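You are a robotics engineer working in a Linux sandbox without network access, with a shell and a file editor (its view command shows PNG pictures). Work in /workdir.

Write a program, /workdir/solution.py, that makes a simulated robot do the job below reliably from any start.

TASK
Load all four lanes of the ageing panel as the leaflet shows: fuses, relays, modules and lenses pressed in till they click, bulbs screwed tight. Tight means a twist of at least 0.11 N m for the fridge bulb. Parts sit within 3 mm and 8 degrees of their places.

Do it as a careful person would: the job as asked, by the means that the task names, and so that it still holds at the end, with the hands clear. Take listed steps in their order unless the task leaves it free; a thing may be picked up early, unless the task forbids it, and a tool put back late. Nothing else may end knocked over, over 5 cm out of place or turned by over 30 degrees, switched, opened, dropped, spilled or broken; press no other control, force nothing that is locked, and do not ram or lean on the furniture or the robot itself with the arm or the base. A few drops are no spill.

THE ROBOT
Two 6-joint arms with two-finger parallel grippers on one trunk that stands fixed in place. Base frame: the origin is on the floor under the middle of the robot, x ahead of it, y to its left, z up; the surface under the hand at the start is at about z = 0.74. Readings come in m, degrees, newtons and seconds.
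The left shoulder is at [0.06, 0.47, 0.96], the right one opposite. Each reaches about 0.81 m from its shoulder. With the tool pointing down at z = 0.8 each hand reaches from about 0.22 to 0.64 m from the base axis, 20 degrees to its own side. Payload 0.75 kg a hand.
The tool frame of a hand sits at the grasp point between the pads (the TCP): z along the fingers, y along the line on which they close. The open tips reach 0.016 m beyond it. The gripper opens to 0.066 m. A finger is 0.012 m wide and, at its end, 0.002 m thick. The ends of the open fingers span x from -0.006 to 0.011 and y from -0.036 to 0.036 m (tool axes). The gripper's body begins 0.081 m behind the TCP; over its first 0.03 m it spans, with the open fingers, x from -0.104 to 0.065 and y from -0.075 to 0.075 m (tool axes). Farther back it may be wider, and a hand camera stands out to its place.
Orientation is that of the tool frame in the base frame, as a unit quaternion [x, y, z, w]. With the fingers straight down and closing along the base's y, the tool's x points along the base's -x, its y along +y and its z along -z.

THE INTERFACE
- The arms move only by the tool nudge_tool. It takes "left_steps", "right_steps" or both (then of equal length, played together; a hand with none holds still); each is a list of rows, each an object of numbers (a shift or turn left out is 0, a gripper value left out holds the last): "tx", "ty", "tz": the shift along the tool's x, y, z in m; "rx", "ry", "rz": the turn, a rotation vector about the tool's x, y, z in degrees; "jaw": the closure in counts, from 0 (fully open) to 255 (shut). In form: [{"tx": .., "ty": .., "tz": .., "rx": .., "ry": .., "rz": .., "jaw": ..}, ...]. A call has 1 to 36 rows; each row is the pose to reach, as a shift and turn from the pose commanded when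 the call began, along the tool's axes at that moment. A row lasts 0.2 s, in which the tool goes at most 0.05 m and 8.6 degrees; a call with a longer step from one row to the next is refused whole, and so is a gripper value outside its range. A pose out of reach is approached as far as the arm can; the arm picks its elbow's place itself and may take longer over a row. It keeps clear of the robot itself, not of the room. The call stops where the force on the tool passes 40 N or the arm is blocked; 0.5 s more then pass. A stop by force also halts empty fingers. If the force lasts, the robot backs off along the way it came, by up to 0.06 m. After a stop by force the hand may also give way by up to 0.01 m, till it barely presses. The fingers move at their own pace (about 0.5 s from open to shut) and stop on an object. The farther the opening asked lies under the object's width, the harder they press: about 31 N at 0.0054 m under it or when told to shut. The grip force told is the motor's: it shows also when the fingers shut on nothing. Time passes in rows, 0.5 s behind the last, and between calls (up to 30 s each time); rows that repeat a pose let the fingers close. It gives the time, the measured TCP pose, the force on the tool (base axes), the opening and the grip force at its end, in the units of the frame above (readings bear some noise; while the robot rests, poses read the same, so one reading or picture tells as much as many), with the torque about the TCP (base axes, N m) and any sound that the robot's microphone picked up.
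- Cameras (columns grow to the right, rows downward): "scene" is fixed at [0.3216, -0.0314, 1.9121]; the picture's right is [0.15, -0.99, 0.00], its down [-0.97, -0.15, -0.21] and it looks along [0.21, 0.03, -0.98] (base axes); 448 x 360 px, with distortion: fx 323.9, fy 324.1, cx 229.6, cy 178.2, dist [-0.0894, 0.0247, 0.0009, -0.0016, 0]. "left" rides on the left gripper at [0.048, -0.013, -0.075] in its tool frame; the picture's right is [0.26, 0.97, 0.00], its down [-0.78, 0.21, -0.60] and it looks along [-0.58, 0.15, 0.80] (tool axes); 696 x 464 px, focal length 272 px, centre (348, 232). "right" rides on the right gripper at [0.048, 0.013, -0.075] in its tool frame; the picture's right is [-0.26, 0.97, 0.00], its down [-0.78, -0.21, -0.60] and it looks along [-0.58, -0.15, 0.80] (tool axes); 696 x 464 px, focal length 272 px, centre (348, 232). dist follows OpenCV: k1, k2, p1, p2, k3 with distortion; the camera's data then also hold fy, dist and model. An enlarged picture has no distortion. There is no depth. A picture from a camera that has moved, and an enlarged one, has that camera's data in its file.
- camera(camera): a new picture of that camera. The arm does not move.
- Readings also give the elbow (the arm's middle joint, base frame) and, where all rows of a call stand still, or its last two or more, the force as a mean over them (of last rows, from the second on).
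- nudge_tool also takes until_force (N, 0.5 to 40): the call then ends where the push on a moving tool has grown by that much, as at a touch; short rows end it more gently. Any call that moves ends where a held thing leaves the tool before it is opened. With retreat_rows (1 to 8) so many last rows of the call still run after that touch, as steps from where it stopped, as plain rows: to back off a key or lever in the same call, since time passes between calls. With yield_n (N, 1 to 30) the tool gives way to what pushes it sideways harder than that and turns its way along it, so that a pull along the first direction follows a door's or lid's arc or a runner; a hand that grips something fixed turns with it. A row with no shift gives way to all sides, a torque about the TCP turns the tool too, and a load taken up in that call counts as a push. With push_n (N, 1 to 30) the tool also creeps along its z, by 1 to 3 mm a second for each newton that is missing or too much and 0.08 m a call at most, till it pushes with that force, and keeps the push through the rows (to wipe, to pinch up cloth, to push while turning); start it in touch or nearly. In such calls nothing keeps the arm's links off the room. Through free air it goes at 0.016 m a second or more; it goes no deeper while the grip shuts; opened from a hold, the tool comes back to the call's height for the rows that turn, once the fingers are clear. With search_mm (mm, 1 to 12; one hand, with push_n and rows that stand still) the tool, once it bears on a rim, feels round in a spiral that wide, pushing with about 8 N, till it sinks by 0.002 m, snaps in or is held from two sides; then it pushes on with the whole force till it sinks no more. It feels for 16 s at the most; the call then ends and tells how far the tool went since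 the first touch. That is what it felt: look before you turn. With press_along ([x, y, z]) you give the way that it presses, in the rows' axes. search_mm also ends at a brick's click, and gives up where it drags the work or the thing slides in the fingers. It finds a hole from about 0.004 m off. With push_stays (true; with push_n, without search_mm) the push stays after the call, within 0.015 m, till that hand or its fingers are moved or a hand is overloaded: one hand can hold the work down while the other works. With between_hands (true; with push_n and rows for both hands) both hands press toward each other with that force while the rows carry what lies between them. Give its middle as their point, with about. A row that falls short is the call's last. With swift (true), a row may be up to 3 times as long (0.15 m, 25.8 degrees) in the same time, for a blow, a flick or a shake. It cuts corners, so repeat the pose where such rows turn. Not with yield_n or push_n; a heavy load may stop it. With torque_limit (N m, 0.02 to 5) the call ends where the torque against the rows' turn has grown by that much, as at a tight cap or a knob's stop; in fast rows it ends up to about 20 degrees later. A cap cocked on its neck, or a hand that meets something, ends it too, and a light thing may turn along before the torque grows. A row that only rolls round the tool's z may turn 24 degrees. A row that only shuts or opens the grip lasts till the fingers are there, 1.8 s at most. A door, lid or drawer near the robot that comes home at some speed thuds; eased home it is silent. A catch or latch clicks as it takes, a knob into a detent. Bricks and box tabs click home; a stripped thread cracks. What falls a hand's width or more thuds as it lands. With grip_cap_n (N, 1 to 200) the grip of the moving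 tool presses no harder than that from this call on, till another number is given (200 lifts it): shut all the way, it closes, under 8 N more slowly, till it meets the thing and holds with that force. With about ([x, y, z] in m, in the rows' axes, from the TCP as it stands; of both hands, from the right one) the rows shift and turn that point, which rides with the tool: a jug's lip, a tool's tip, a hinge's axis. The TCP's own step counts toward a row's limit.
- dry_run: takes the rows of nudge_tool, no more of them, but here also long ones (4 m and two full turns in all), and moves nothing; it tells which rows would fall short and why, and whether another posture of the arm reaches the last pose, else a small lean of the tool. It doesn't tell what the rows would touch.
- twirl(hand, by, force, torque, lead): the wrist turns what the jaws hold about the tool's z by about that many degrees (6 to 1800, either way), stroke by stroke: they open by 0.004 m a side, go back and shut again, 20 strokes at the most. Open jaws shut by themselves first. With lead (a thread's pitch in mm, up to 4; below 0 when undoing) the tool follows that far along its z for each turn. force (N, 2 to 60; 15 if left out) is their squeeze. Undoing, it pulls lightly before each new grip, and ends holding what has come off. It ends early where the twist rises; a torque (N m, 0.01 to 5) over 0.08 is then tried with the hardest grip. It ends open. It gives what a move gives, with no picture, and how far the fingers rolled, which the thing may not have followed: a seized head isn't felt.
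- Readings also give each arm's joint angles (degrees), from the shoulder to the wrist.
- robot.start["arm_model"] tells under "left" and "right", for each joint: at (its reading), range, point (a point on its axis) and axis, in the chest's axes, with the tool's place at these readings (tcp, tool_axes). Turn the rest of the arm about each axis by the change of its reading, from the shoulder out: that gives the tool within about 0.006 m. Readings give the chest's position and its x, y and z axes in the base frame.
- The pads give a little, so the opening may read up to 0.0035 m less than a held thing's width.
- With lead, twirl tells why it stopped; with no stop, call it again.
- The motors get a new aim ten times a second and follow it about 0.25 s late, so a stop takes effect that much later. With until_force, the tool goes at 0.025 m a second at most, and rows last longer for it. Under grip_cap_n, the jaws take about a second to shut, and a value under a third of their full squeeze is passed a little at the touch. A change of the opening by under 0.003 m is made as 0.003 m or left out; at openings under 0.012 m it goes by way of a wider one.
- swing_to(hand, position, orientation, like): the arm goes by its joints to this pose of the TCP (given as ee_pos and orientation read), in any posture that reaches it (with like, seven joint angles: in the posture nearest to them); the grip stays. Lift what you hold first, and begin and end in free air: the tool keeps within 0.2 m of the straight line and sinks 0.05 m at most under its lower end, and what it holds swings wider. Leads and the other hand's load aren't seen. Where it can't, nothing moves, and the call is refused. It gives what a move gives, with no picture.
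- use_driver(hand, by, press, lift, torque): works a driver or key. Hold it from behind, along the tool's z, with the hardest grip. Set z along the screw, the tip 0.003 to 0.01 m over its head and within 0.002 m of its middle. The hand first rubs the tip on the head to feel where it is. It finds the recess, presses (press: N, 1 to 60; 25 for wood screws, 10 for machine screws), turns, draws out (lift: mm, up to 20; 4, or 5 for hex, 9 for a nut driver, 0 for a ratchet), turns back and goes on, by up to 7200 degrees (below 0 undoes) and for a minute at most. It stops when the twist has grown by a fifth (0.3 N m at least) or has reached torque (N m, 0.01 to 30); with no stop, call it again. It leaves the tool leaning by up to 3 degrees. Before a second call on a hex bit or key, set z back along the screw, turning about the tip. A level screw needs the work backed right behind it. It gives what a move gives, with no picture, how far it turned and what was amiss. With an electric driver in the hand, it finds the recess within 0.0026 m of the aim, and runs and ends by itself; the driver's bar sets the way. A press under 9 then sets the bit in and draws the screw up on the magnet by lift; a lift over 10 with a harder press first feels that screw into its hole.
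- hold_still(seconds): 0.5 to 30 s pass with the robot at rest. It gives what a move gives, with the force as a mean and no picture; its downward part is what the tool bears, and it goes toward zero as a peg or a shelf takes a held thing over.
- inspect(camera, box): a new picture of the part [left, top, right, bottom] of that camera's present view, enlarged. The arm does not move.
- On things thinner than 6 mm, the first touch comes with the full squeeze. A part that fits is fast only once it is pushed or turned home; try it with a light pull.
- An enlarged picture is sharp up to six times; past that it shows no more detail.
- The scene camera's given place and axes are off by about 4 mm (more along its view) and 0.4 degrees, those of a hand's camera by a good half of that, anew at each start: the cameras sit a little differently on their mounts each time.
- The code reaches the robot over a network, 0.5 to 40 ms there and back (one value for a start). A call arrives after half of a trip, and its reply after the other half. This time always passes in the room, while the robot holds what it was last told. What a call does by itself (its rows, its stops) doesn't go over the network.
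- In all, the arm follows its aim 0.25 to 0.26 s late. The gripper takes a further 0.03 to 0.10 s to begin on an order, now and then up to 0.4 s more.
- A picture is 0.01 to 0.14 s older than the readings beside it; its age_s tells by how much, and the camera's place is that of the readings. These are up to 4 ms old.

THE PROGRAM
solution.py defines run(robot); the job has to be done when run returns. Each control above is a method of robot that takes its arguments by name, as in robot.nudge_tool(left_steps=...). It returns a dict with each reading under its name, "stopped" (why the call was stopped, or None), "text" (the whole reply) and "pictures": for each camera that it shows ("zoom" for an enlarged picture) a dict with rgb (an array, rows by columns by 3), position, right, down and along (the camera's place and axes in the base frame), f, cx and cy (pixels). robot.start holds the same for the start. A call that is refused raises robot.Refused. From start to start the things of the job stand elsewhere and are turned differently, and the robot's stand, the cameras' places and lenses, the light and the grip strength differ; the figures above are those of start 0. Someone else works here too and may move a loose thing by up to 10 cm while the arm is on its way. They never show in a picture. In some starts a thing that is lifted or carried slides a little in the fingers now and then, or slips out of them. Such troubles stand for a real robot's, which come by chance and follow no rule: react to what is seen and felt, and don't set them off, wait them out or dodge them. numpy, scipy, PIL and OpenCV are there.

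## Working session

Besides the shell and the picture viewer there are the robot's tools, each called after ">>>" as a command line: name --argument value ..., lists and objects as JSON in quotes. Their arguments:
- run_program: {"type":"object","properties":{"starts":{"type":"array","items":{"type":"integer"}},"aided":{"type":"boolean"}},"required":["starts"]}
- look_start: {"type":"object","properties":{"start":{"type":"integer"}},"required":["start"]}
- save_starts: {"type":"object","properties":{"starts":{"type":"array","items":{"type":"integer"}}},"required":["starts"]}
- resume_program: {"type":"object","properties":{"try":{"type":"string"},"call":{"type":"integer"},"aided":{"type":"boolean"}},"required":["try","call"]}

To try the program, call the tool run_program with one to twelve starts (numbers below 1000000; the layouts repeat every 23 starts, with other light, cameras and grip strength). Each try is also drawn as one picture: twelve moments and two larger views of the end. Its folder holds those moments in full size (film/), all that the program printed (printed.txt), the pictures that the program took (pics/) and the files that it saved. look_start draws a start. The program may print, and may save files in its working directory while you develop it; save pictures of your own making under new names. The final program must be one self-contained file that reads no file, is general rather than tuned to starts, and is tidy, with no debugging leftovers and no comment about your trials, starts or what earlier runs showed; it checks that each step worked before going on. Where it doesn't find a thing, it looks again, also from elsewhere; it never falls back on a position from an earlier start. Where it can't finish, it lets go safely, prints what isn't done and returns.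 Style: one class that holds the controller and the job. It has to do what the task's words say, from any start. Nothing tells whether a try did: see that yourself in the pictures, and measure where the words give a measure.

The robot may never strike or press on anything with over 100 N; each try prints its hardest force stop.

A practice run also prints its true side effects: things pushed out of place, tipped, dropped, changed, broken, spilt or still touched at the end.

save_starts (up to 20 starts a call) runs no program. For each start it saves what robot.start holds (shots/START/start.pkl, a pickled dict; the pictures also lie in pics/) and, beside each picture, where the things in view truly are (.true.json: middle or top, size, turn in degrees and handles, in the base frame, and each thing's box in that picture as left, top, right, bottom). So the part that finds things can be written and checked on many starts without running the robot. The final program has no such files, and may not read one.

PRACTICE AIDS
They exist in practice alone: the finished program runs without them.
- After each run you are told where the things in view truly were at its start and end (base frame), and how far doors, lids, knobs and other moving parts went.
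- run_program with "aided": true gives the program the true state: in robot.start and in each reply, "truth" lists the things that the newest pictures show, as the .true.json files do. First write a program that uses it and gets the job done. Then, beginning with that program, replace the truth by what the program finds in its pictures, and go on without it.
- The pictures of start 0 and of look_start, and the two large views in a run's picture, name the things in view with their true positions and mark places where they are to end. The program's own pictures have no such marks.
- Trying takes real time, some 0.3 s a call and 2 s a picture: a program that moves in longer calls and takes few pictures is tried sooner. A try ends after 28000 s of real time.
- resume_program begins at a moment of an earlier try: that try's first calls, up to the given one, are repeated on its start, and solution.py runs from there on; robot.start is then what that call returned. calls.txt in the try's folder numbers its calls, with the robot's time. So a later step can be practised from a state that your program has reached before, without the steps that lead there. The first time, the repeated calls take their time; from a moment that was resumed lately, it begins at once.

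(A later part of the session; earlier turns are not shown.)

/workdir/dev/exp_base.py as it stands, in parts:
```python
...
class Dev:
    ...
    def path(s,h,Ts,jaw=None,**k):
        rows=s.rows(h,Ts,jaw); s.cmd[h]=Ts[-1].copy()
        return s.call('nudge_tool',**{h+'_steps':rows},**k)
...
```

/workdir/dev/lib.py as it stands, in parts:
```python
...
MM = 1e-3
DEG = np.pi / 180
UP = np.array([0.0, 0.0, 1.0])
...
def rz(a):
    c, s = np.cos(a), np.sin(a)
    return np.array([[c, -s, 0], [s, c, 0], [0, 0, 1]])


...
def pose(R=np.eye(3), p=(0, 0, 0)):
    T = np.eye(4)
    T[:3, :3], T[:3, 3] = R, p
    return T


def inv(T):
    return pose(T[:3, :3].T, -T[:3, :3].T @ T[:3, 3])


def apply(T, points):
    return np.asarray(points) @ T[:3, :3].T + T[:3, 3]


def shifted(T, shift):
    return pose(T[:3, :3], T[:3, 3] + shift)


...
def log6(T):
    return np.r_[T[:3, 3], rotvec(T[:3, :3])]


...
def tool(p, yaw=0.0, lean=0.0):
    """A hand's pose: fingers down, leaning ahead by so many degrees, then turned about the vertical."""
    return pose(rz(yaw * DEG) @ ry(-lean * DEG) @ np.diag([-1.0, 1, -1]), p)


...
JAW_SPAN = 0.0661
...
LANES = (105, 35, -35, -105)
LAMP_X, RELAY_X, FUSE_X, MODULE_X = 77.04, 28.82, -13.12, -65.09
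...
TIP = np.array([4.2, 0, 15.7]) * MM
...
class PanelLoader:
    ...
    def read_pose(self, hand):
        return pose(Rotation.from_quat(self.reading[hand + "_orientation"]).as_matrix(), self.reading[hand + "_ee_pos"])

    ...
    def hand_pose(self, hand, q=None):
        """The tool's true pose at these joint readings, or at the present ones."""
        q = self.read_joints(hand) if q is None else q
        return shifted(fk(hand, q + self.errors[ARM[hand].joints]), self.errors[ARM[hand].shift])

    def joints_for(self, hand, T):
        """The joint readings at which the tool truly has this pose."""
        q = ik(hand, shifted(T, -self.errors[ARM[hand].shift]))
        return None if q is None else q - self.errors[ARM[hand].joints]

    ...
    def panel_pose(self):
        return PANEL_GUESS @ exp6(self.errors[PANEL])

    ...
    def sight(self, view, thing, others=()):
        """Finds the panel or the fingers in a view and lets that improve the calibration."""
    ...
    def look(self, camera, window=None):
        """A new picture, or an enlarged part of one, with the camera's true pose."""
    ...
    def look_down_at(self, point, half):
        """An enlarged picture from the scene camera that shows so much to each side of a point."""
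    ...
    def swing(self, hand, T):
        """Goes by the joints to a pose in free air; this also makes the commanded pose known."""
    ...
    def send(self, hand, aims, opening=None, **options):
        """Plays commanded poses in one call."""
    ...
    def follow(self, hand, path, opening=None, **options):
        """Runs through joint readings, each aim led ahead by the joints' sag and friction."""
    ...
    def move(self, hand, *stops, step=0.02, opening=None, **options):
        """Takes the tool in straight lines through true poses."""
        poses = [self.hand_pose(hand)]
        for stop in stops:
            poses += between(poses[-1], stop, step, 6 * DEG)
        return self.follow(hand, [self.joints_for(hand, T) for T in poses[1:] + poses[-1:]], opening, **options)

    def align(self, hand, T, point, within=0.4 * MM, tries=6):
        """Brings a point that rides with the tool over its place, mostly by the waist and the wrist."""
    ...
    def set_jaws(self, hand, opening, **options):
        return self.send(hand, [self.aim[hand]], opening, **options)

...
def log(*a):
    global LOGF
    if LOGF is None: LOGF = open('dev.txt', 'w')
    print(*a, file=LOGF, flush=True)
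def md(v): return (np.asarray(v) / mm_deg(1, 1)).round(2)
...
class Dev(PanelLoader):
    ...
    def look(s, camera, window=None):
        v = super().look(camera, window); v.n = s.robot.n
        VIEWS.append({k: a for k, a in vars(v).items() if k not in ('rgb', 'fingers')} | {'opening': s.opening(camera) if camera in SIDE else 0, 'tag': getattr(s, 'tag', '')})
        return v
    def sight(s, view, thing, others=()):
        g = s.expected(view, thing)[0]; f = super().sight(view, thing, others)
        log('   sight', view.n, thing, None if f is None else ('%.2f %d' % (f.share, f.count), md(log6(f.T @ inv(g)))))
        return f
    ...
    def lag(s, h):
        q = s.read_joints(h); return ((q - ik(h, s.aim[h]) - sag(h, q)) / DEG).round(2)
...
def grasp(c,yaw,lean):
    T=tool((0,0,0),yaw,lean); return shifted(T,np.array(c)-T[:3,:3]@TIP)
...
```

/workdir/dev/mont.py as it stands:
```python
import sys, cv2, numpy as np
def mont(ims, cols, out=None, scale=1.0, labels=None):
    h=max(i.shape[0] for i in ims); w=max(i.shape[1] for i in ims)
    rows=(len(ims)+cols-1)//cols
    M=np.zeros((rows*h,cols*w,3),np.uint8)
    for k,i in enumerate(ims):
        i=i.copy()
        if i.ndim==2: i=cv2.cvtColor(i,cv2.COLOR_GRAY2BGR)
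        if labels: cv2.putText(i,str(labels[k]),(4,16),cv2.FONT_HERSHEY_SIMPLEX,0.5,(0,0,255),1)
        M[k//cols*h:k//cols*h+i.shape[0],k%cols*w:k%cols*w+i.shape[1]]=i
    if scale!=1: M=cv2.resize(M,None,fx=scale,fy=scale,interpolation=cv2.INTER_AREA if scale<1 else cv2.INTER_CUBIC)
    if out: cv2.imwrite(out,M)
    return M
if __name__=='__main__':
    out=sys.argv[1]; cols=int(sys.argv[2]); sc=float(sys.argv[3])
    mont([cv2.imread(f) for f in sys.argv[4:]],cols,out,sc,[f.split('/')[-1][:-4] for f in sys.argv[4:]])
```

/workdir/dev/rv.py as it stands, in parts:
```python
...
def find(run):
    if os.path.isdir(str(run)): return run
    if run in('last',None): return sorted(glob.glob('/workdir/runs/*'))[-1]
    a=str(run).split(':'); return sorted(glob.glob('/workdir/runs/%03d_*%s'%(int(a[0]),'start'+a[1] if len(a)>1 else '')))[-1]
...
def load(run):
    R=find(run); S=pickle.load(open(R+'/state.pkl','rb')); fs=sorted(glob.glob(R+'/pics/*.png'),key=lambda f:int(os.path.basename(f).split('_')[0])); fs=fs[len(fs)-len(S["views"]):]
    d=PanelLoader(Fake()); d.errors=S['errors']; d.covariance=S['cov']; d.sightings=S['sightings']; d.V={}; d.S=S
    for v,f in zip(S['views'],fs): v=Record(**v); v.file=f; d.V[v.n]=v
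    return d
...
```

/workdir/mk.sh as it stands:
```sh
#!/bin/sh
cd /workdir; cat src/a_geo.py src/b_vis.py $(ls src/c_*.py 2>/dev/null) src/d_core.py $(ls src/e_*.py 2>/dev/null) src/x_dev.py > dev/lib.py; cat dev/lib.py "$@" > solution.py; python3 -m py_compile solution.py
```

View /workdir/v/a.png

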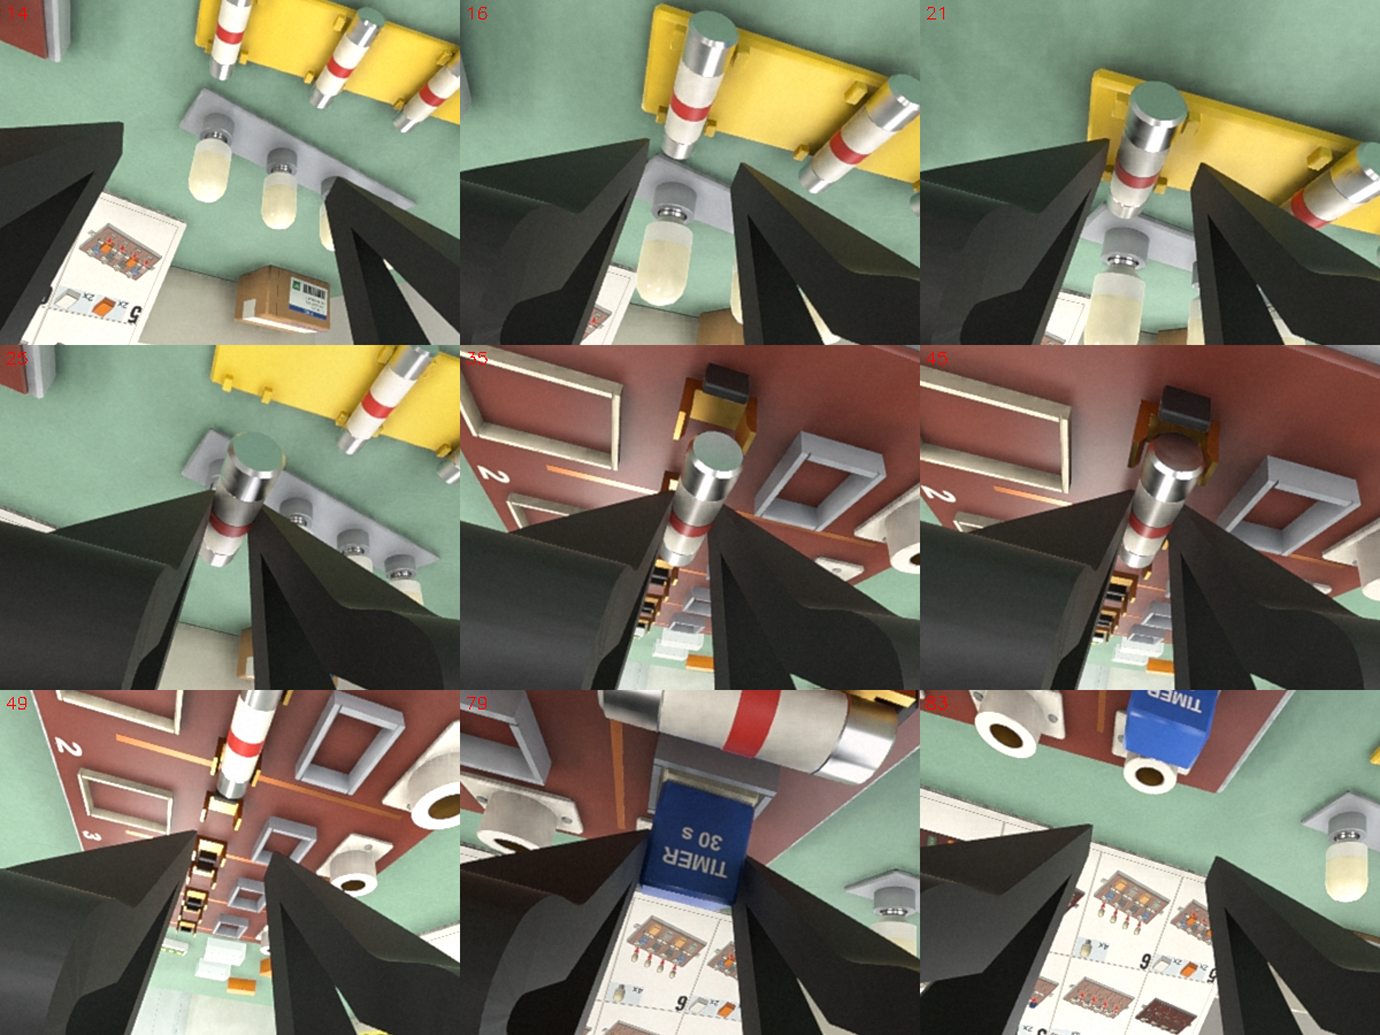

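```bash
cd /workdir; cat > dev/embed.py <<'E'
import sys,base64,zlib; sys.path.insert(0,'/workdir/dev')
from rv import *
S=pickle.load(open(find(sys.argv[1])+'/state.pkl','rb')); S['views']=[]
print('import base64,zlib\nOLD=pickle.loads(zlib.decompress(base64.b64decode(%r)))'%base64.b64encode(zlib.compress(pickle.dumps(S))))
print("def restore(d): d.errors=OLD['errors']; d.covariance=OLD['cov']; d.sightings=OLD['sightings']")
E
python3 dev/embed.py 14 > dev/old.py
cat > dev/e7.py <<'E'
def go(d):
    restore(d); h='left'
    d.swing(h,shifted(d.hand_pose(h),[0,0,0.01]))
    for X,top,yaw,lean,gap in ((RELAY_X,38.5,0,40,0),(FUSE_X,19,-90,28,0.007)):
        c=apply(d.panel_pose(),np.array([X,LANES[0],top])*MM); T=grasp(c+[0,0,0.003],yaw,lean)
        d.move(h,shifted(T,[0,0,0.05]),opening=gap); d.move(h,shifted(T,[0,0,0.004]),step=0.008); log(md(d.align(h,shifted(T,[0,0,0.004]),TIP,within=MM,tries=2))); d.look(h)
        rel=lambda: log('tip',md(np.r_[apply(d.hand_pose(h),TIP)-c,0,0,0])[:3],'lag',d.lag(h))
        for f in (10,18,24,30):
            r=d.send(h,[d.aim[h]]*10,push_n=f,press_along=(d.aim[h][:3,:3].T@-UP).tolist()); log(r['text'][-250:].replace('\n','/')); d.aim[h]=d.read_pose(h); rel()
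            if 'heard' in r['text']: log(list(r)); break
        d.look(h); d.send(h,[shifted(d.aim[h],[0,0,z]) for z in (0.02,0.04)]); rel(); d.swing(h,shifted(T,[0,0,0.05])); d.look(h)
    d.tag='bulb'
    d.swing(h,tool([0.45,0.24,0.92],0,40)); d.set_jaws(h,JAW_SPAN); d.look_down_at([0.66,0.22,0.78],0.1); r=d.robot.hold_still(seconds=0.5)
    bulbs=[t for t in r['truth'] if 'bulb' in t['name']]; log(bulbs)
    t=min(bulbs,key=lambda t:t['centre'][1]); P=pose(p=[*t['centre'][:2],t['foot_top_z'][0]]); G=grasp([0,0,0.045],0,50)
    d.move(h,shifted(P@G,[-0.04,0,0.04]),opening=0.045); d.look(h)
    d.move(h,P@G,step=0.008); log('miss',md(d.align(h,P@G,TIP,within=0.7*MM))); d.look(h)
    d.set_jaws(h,0,grip_cap_n=15); G1=inv(P)@d.hand_pose(h); d.look(h); G1[1,3]=0; G1[:3,:3]=G[:3,:3]
    d.move(h,shifted(P@G,[0,0,0.03]),step=0.008); d.look(h); d.move(h,shifted(P@G,[-0.03,0,0.08])); d.look(h)
    seat=lambda: d.panel_pose()@pose(rz(-15*DEG),np.array([LAMP_X,LANES[0],21])*MM)
    d.move(h,shifted(seat()@G1,[0,0,0.03])); v=d.look(h); d.sight(v,'panel',v.fingers); S=seat()
    A=shifted(S@G1,[0,0,5*MM]); d.move(h,A,step=0.008); log('miss',md(d.align(h,A,inv(G1)[:3,3],tries=2))); d.look(h)
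    rel=lambda: log('rel',md(log6(inv(S)@d.hand_pose(h)@inv(G1))),'lag',d.lag(h))
    for z in (0,-3,-6,-9,-12,-15,-18,-21):
        r=d.follow(h,[d.joints_for(h,shifted(S@G1,[0,0,z*MM]))]*2); rel()
        if r['left_force'][2]>7: break
    d.look(h); d.look_down_at(S[:3,3],0.08)
    pickle.dump((S,G1,d.aim,d.errors),open('b.pkl','wb'))
E
./mk.sh dev/old.py dev/e7.py; sed -n 80,86p runs/014_start0/calls.txt
```

```text
80 79.2 s nudge_tool
81 79.2 s camera
82 80.7 s nudge_tool
83 80.8 s camera
84 82.8 s swing_to
85 83.7 s nudge_tool
86 83.7 s camera
```

>>> resume_program --try "014_start0" --call 82 --aided true

```text
start 0: the program crashed; ended at 118 s after 28 calls; force stops 1, the hardest at 40 N; side effects: none; picture: runs/015_start0/film.png
truly, at the start (base frame, m): banded fuse middle [0.544, 0.303, 0.753], turned 12.0 degrees; banded fuse middle [0.556, 0.247, 0.753], turned 12.0 degrees; banded fuse middle [0.567, 0.192, 0.753], turned 12.0 degrees; banded fuse middle [0.579, 0.133, 0.753], turned 12.0 degrees; blue relay middle [0.349, 0.263, 0.758], turned -117.0 degrees; black relay middle [0.361, 0.069, 0.758], turned -86.0 degrees; black relay middle [0.352, 0.02, 0.758], turned -123.0 degrees; blue relay middle [0.471, 0.199, 0.758], turned -109.0 degrees; chip module middle [0.446, -0.334, 0.746], turned -121.0 degrees; chip module middle [0.511, -0.371, 0.746], turned -100.0 degrees; chip module middle [0.393, -0.405, 0.746], turned -88.0 degrees; chip module middle [0.421, -0.515, 0.746], turned -80.0 degrees; clear lens middle [0.584, -0.338, 0.751], turned -86.0 degrees; orange lens middle [0.683, -0.37, 0.751], turned -106.0 degrees; clear lens middle [0.587, -0.444, 0.751], turned -91.0 degrees; orange lens middle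 [0.662, -0.528, 0.751], turned -76.0 degrees
truly, at the end (base frame, m): banded fuse middle [0.543, 0.309, 0.753], turned 12.0 degrees; banded fuse middle [0.555, 0.252, 0.753], turned 12.0 degrees; banded fuse middle [0.567, 0.194, 0.753], turned 12.0 degrees; banded fuse middle [0.521, 0.005, 0.777], turned -90.0 degrees; blue relay middle [0.349, 0.263, 0.758], turned -117.0 degrees; black relay middle [0.361, 0.069, 0.758], turned -86.0 degrees; black relay middle [0.352, 0.02, 0.758], turned -123.0 degrees; blue relay middle [0.566, 0.004, 0.785], turned -91.0 degrees; chip module middle [0.446, -0.334, 0.746], turned -121.0 degrees; chip module middle [0.511, -0.371, 0.746], turned -100.0 degrees; chip module middle [0.393, -0.405, 0.746], turned -88.0 degrees; chip module middle [0.421, -0.515, 0.746], turned -80.0 degrees; clear lens middle [0.584, -0.338, 0.751], turned -86.0 degrees; orange lens middle [0.683, -0.37, 0.751], turned -106.0 degrees; clear lens middle [0.587, -0.444, 0.751], turned -91.0 degrees; orange lens middle [0.662, -0.528, 0.751], turned -76.0 degrees
Traceback (most recent call last):
  File "solution.py", line 647, in run
    try: go(d)
         ~~^^^
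  File "solution.py", line 664, in go
    d.swing(h,tool([0.45,0.24,0.92],0,40)); d.set_jaws(h,JAW_SPAN); d.look_down_at([0.66,0.22,0.78],0.1); r=d.robot.hold_still(seconds=0.5)
                                                                    ~~~~~~~~~~~~~~^^^^^^^^^^^^^^^^^^^^^^
  File "solution.py", line 517, in look_down_at
    picture = self.robot.start["pictures"]["scene"]
              ~~~~~~~~~~~~~~~~~~~~~~~~~~~~^^^^^^^^^
KeyError: 'scene'
```

```bash
cd /workdir; cat $(ls -d runs/* | tail -1)/dev.txt | cut -c1-420 | grep -v "swing\|fingers\|^errors\|^  0" | sed 's/nudge //'
```

```text
   #2 l 2  t 82.4 p [557.1   5.  874.1] F [-1.1, 1.1, 1.8] [0.03, 0.08, 0.06] w 0.0 24.4 
   #3 l 8  t 84.6 p [555.9   5.9 825.6] F [-3.5, 5.2, 2.5] [0.11, 0.12, 0.09] w 0.0 23.7 
   #4 l 2  t 85.5 p [556.7   4.1 825.7] F [-3.4, 4.2, -1.4] [-0.1, -0.03, -0.08] w 0.0 24.1 
[-0.24  0.41 -0.01  0.25  0.07  0.14]
   #6 l 10 {'push_n': 10, 'press_along': [0.679, -0.007, 0.735]} t 88.1 p [563.    0.5 822.7] F [-3.8, 6.4, 10.3] [0.06, 0.05, 0.14] w 0.0 24.2 
 -26.8, 0.0, 127.3, 0.0, 79.6, -8.2]/right_elbow: [-0.0211, -0.4581, 1.2551]/left joints allow a turn about the tool's z of: [240.0, -100.0]/chest position: [-0.0001, 0.0, 0.9599]/chest axes: [[1.0, 0.0, 0.0002], [0.0, 1.0, 0.0], [-0.0002, 0.0, 1.0]]
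tip [ 7.27 -4.18  4.3 ] lag [ 0.   -1.53 -0.5   0.    0.    0.  ]
   #7 l 10 {'push_n': 18, 'press_along': [0.689, -0.009, 0.725]} t 90.6 p [569.4  -2.  821.2] F [4.6, -3.8, 17.3] [0.05, 0.06, 0.13] w 0.0 24.3 
 -26.8, 0.0, 127.3, 0.0, 79.6, -8.2]/right_elbow: [-0.0211, -0.4581, 1.2551]/left joints allow a turn about the tool's z of: [240.0, -100.0]/chest position: [-0.0002, 0.0, 0.9599]/chest axes: [[1.0, 0.0, 0.0002], [0.0, 1.0, 0.0], [-0.0002, 0.0, 1.0]]
tip [14.14 -6.88  3.03] lag [ 0.   -1.54 -0.5   0.    0.    0.  ]
   #8 l 10 {'push_n': 24, 'press_along': [0.707, 0.012, 0.707]} t 92.3 p [573.4  -3.4 819.4] F [10.3, -10.1, 21.7] [-0.04, 0.04, 0.09] w 0.0 24.0 left hand out of reach, approached as far as the arm can: row 6 (row 6: joint 2 at its end (1 is at the shoulder); short by 0.0 m and 0.0 degrees)
, -26.8, 0.0, 127.3, 0.0, 79.6, -8.2]/right_elbow: [-0.0211, -0.4581, 1.2551]/left joints allow a turn about the tool's z of: [10.0, -100.0]/chest position: [-0.0003, 0.0, 0.9599]/chest axes: [[1.0, 0.0, 0.0003], [0.0, 1.0, 0.0], [-0.0003, 0.0, 1.0]]
tip [18.6  -8.35  1.44] lag [ 0.   -1.55 -0.5   0.    0.    0.  ]
   #9 l 10 {'push_n': 30, 'press_along': [0.726, 0.028, 0.688]} t 93.5 p [574.9  -3.4 819.1] F [11.7, -12.7, 24.2] [-0.07, 0.01, 0.08] w 0.0 24.2 left hand out of reach, approached as far as the arm can: row 2 (row 2: joint 2 at its end (1 is at the shoulder); short by 0.0 m and 0.0 degrees)
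2, -26.8, 0.0, 127.3, 0.0, 79.6, -8.2]/right_elbow: [-0.0211, -0.4581, 1.2551]/left joints allow a turn about the tool's z of: [0.0, -100.0]/chest position: [-0.0003, 0.0, 0.9599]/chest axes: [[1.0, 0.0, 0.0004], [0.0, 1.0, 0.0], [-0.0004, 0.0, 1.0]]
tip [20.31 -8.39  1.26] lag [ 0.   -1.55 -0.5   0.    0.    0.  ]
   #11 l 2  t 94.4 p [568.1   2.3 821.3] F [7.2, -6.2, 9.3] [-0.09, -0.19, -0.11] w 0.0 24.3 
tip [12.63 -2.42  3.01] lag [ 0.04  1.27 -0.23  0.95  0.55  0.03]
   #14 l 17  t 99.3 p [520.2  10.9 850.1] F [-11.6, 9.2, 0.5] [-0.06, -0.17, 0.07] w 0.0061 0.1 
   #15 l 8  t 101.4 p [518.6  12.  800.1] F [-10.8, 8.2, 2.4] [0.05, -0.06, -0.02] w 0.0061 0.0 
   #16 l 2  t 102.4 p [520.3  10.7 800.1] F [8.4, -6.4, -1.6] [0.16, 0.09, -0.07] w 0.0061 0.0 
   #17 l 2  t 103.3 p [520.3  10.5 800.1] F [0.5, -1.0, -0.9] [-0.05, -0.15, 0.04] w 0.0061 0.1 
[-0.97 -0.71  1.64  0.32  0.64  0.02]
   #19 l 10 {'push_n': 10, 'press_along': [0.467, -0.049, 0.883]} t 105.9 p [524.1   6.7 799.8] F [-4.2, 4.8, 12.4] [0.19, 0.26, -0.09] w 0.0064 1.7 
0, 127.3, 0.0, 79.6, -8.2]/right_elbow: [-0.0211, -0.4581, 1.2551]/left joints allow a turn about the tool's z of: [110.0, -230.0]/chest position: [-0.0002, 0.0001, 0.9599]/chest axes: [[1.0, 0.0, 0.0003], [0.0, 1.0, -0.0001], [-0.0003, 0.0001, 1.0]]
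tip [ 5.23 -3.38  5.27] lag [ 0.   -1.48 -0.5   0.    0.    0.  ]
   #20 l 10 {'push_n': 18, 'press_along': [0.47, -0.047, 0.881]} t 108.4 p [526.5   4.8 799.7] F [-9.0, 8.7, 19.6] [0.16, 0.27, -0.02] w 0.0067 2.8 
0, 127.3, 0.0, 79.6, -8.2]/right_elbow: [-0.0211, -0.4581, 1.2551]/left joints allow a turn about the tool's z of: [110.0, -230.0]/chest position: [-0.0004, 0.0001, 0.9599]/chest axes: [[1.0, 0.0, 0.0005], [0.0, 1.0, -0.0002], [-0.0005, 0.0002, 1.0]]
tip [ 7.79 -5.41  5.28] lag [ 0.   -1.48 -0.5   0.    0.    0.  ]
   #21 l 10 {'push_n': 24, 'press_along': [0.481, -0.053, 0.875]} t 110.9 p [538.3   9.2 779.3] F [-10.1, 11.9, 24.2] [0.27, 0.22, -0.05] w 0.0049 0.1 
0, 127.3, 0.0, 79.6, -8.2]/right_elbow: [-0.0211, -0.4581, 1.2551]/left joints allow a turn about the tool's z of: [110.0, -240.0]/chest position: [-0.0004, 0.0001, 0.9599]/chest axes: [[1.0, 0.0, 0.0005], [0.0, 1.0, -0.0002], [-0.0005, 0.0002, 1.0]]
tip [ 20.3   -1.07 -15.04] lag [ 0.   -1.49 -0.5   0.    0.    0.  ]
   #22 l 10 {'push_n': 30, 'press_along': [0.493, -0.074, 0.867]} t 112.7 p [538.3   7.2 778.3] F [0.0, 1.1, 2.5] [-0.01, -0.18, 0.08] w 0.0035 0.1 stops so far: 1, the hardest at 40 N / stopped in row 7 (left hand): the force on the tool passed its limit at 40 N (the readings are from after the stop); the commanded pose is now the measured one
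002], [0.0001, 1.0, -0.0001], [-0.0002, 0.0001, 1.0]]/stops so far: 1, the hardest at 40 N/stopped in row 7 (left hand): the force on the tool passed its limit at 40 N (the readings are from after the stop); the commanded pose is now the measured one
tip [ 20.44  -3.17 -15.95] lag [ 0.   -1.49 -0.5   0.    0.    0.  ]
   #24 l 2  t 113.6 p [535.8   9.1 804.2] F [9.9, -7.3, -4.0] [-0.11, -0.1, 0.08] w 0.0041 0.1 stops so far: 1, the hardest at 40 N
tip [17.49 -1.27  9.94] lag [-0.03 -0.78  0.67  0.44 -1.01 -0.61]
   #28 l 1  t 118.2 p [451.8 241.5 915.4] F [2.8, -1.2, -3.2] [-0.09, -0.07, -0.13] w 0.0661 0.1 stops so far: 1, the hardest at 40 N
```

```bash
cd /workdir && ls && ls src dev runs && cat mk.sh && cat src/a_geo.py
```

```text
__pycache__
dev
mk.sh
pics
runs
shots
solution.py
src
start0
v
dev:
ba.py
ba2.py
ba3.py
ba4.py
cal1.py
e1.py
e2.py
e3.py
e4.py
e5.py
e6.py
e7.py
embed.py
exp_base.py
fp.pkl
kin.py
lib.py
mont.py
old.py
pm.py
pp.pkl
rv.py
srv1.py
srv2.py
srv3.py
srv4.py
srv5.py
t1.py
t10.py
t2.py
t3.py
t4.py
t5.py
t6.py
t7.py
t8.py
t9.py
views.pkl
views2.pkl
views3.pkl
vis.py

runs:
002_start1
004_start0
005_start1
005_start10
005_start11
005_start12
005_start2
005_start3
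005_start4
005_start5
005_start6
005_start7
005_start8
005_start9
006_start0
007_start0
008_start0
008_start10
008_start5
009_start0
009_start5
010_start0
011_start0
012_start0
013_start0
014_start0
015_start0

src:
a_geo.py
b_vis.py
d_core.py
x_dev.py
#!/bin/sh
cd /workdir; cat src/a_geo.py src/b_vis.py $(ls src/c_*.py 2>/dev/null) src/d_core.py $(ls src/e_*.py 2>/dev/null) src/x_dev.py > dev/lib.py; cat dev/lib.py "$@" > solution.py; python3 -m py_compile solution.py
"""Loads the four lanes of the ageing panel: fuses, relays, modules, lenses and bulbs."""
from types import SimpleNamespace as Record

import cv2
import numpy as np
from scipy.spatial import ConvexHull
from scipy.spatial.transform import Rotation

MM = 1e-3
DEG = np.pi / 180
UP = np.array([0.0, 0.0, 1.0])
TABLE_Z = 0.74


# ---------------------------------------------------------------- poses

def rx(a):
    c, s = np.cos(a), np.sin(a)
    return np.array([[1, 0, 0], [0, c, -s], [0, s, c]])


def ry(a):
    c, s = np.cos(a), np.sin(a)
    return np.array([[c, 0, s], [0, 1, 0], [-s, 0, c]])


def rz(a):
    c, s = np.cos(a), np.sin(a)
    return np.array([[c, -s, 0], [s, c, 0], [0, 0, 1]])


def rotm(v):
    return Rotation.from_rotvec(v).as_matrix()


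def rotvec(R):
    return Rotation.from_matrix(R).as_rotvec()


def pose(R=np.eye(3), p=(0, 0, 0)):
    T = np.eye(4)
    T[:3, :3], T[:3, 3] = R, p
    return T


def inv(T):
    return pose(T[:3, :3].T, -T[:3, :3].T @ T[:3, 3])


def apply(T, points):
    return np.asarray(points) @ T[:3, :3].T + T[:3, 3]


def shifted(T, shift):
    return pose(T[:3, :3], T[:3, 3] + shift)


def exp6(d):
    return pose(rotm(d[3:]), d[:3])


def log6(T):
    return np.r_[T[:3, 3], rotvec(T[:3, :3])]


def adjoint(T):
    R = T[:3, :3]
    return np.block([[R, np.cross(T[:3, 3], R.T).T], [np.zeros((3, 3)), R]])


def between(A, B, step, turn):
    """Poses from A (left out) to B, at most so far and so much turned from one to the next."""
    shift, spin = B[:3, 3] - A[:3, 3], rotvec(B[:3, :3] @ A[:3, :3].T)
    n = int(max(np.linalg.norm(shift) / step, np.linalg.norm(spin) / turn)) + 1
    return [pose(rotm(spin * t) @ A[:3, :3], A[:3, 3] + shift * t) for t in np.arange(1, n + 1) / n]


def mm_deg(shift, turn):
    return np.r_[np.broadcast_to(shift, 3) * MM, np.broadcast_to(turn, 3) * DEG]


def tool(p, yaw=0.0, lean=0.0):
    """A hand's pose: fingers down, leaning ahead by so many degrees, then turned about the vertical."""
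    return pose(rz(yaw * DEG) @ ry(-lean * DEG) @ np.diag([-1.0, 1, -1]), p)


# ---------------------------------------------------------------- arms

SIDE = {"left": -1.0, "right": 1.0}
SHOULDER = {hand: np.array([0.06, -0.47 * side, 0.96]) for hand, side in SIDE.items()}
UPPER_ARM, CRANK, FOREARM, HAND = np.hypot(0.3, 0.05955), np.arctan2(0.05955, 0.3), 0.3, 0.1997
JOINT_LOW = np.array([-175, -104, 2, -175, -105, -175]) * DEG
JOINT_HIGH = np.array([175, 70, 178, 175, 126, 175]) * DEG
FRICTION = np.array([0.12, 0.85, 0.42, 0.22, 0.22, 0.2]) * DEG
MOUNT = {"left": exp6([0.048, -0.013, -0.0753, -0.544, -0.417, 1.264]),
         "right": exp6([0.048, 0.013, -0.0753, -0.449, -0.5815, 1.7595])}
JAW_SPAN = 0.0661


def chain(hand, q):
    """The tool's pose at these joint angles, with each joint's axis and a point on it."""
    side, shoulder = SIDE[hand], SHOULDER[hand]
    waist = rz(side * q[0])
    elbow = shoulder + UPPER_ARM * (waist @ ry(q[1] + CRANK))[:, 2]
    forearm = waist @ ry(q[1] + q[2]) @ rz(side * q[3])
    wrist = elbow + FOREARM * forearm[:, 2]
    R = forearm @ ry(q[4]) @ rz(side * q[5])
    axes = [side * UP, waist[:, 1], waist[:, 1], side * forearm[:, 2], forearm[:, 1], side * R[:, 2]]
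    return pose(R, wrist + HAND * R[:, 2]), np.array(axes), np.array([shoulder, shoulder, elbow, wrist, wrist, wrist])


def fk(hand, q):
    return chain(hand, q)[0]


def jacobian(hand, q, point):
    """How a point that rides with the tool shifts, and how the tool turns, with each joint."""
    _, axes, origins = chain(hand, q)
    return np.vstack([np.cross(axes, point - origins).T, axes.T])


def ik(hand, T):
    """Joint angles for a pose of the tool, elbow up; None beyond the arm's length."""
    side = SIDE[hand]
    d = T[:3, 3] - HAND * T[:3, 2] - SHOULDER[hand]
    cos = (d @ d - UPPER_ARM ** 2 - FOREARM ** 2) / (2 * UPPER_ARM * FOREARM)
    if abs(cos) > 1:
        return None
    bend, bearing = np.arccos(cos), np.arctan2(d[1], d[0])
    lift = np.arctan2(np.hypot(d[0], d[1]), d[2]) - np.arctan2(FOREARM * np.sin(bend), UPPER_ARM + FOREARM * cos)
    M = (rz(bearing) @ ry(lift + bend)).T @ T[:3, :3]
    return np.array([side * bearing, lift - CRANK, bend + CRANK, side * np.arctan2(M[1, 2], M[0, 2]),
                     np.arccos(np.clip(M[2, 2], -1, 1)), side * np.arctan2(M[2, 1], -M[2, 0])])


def sag(hand, q):
    """How far the joints hang below their aims under the arm's weight."""
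    T = fk(hand, q)
    reach = np.linalg.norm((T[:3, 3] - HAND / 2 * T[:3, 2] - SHOULDER[hand])[:2])
    return np.array([0, 1.1 + 3.1 * (reach - 0.5), 0.5, 0, 0, 0]) * DEG
```

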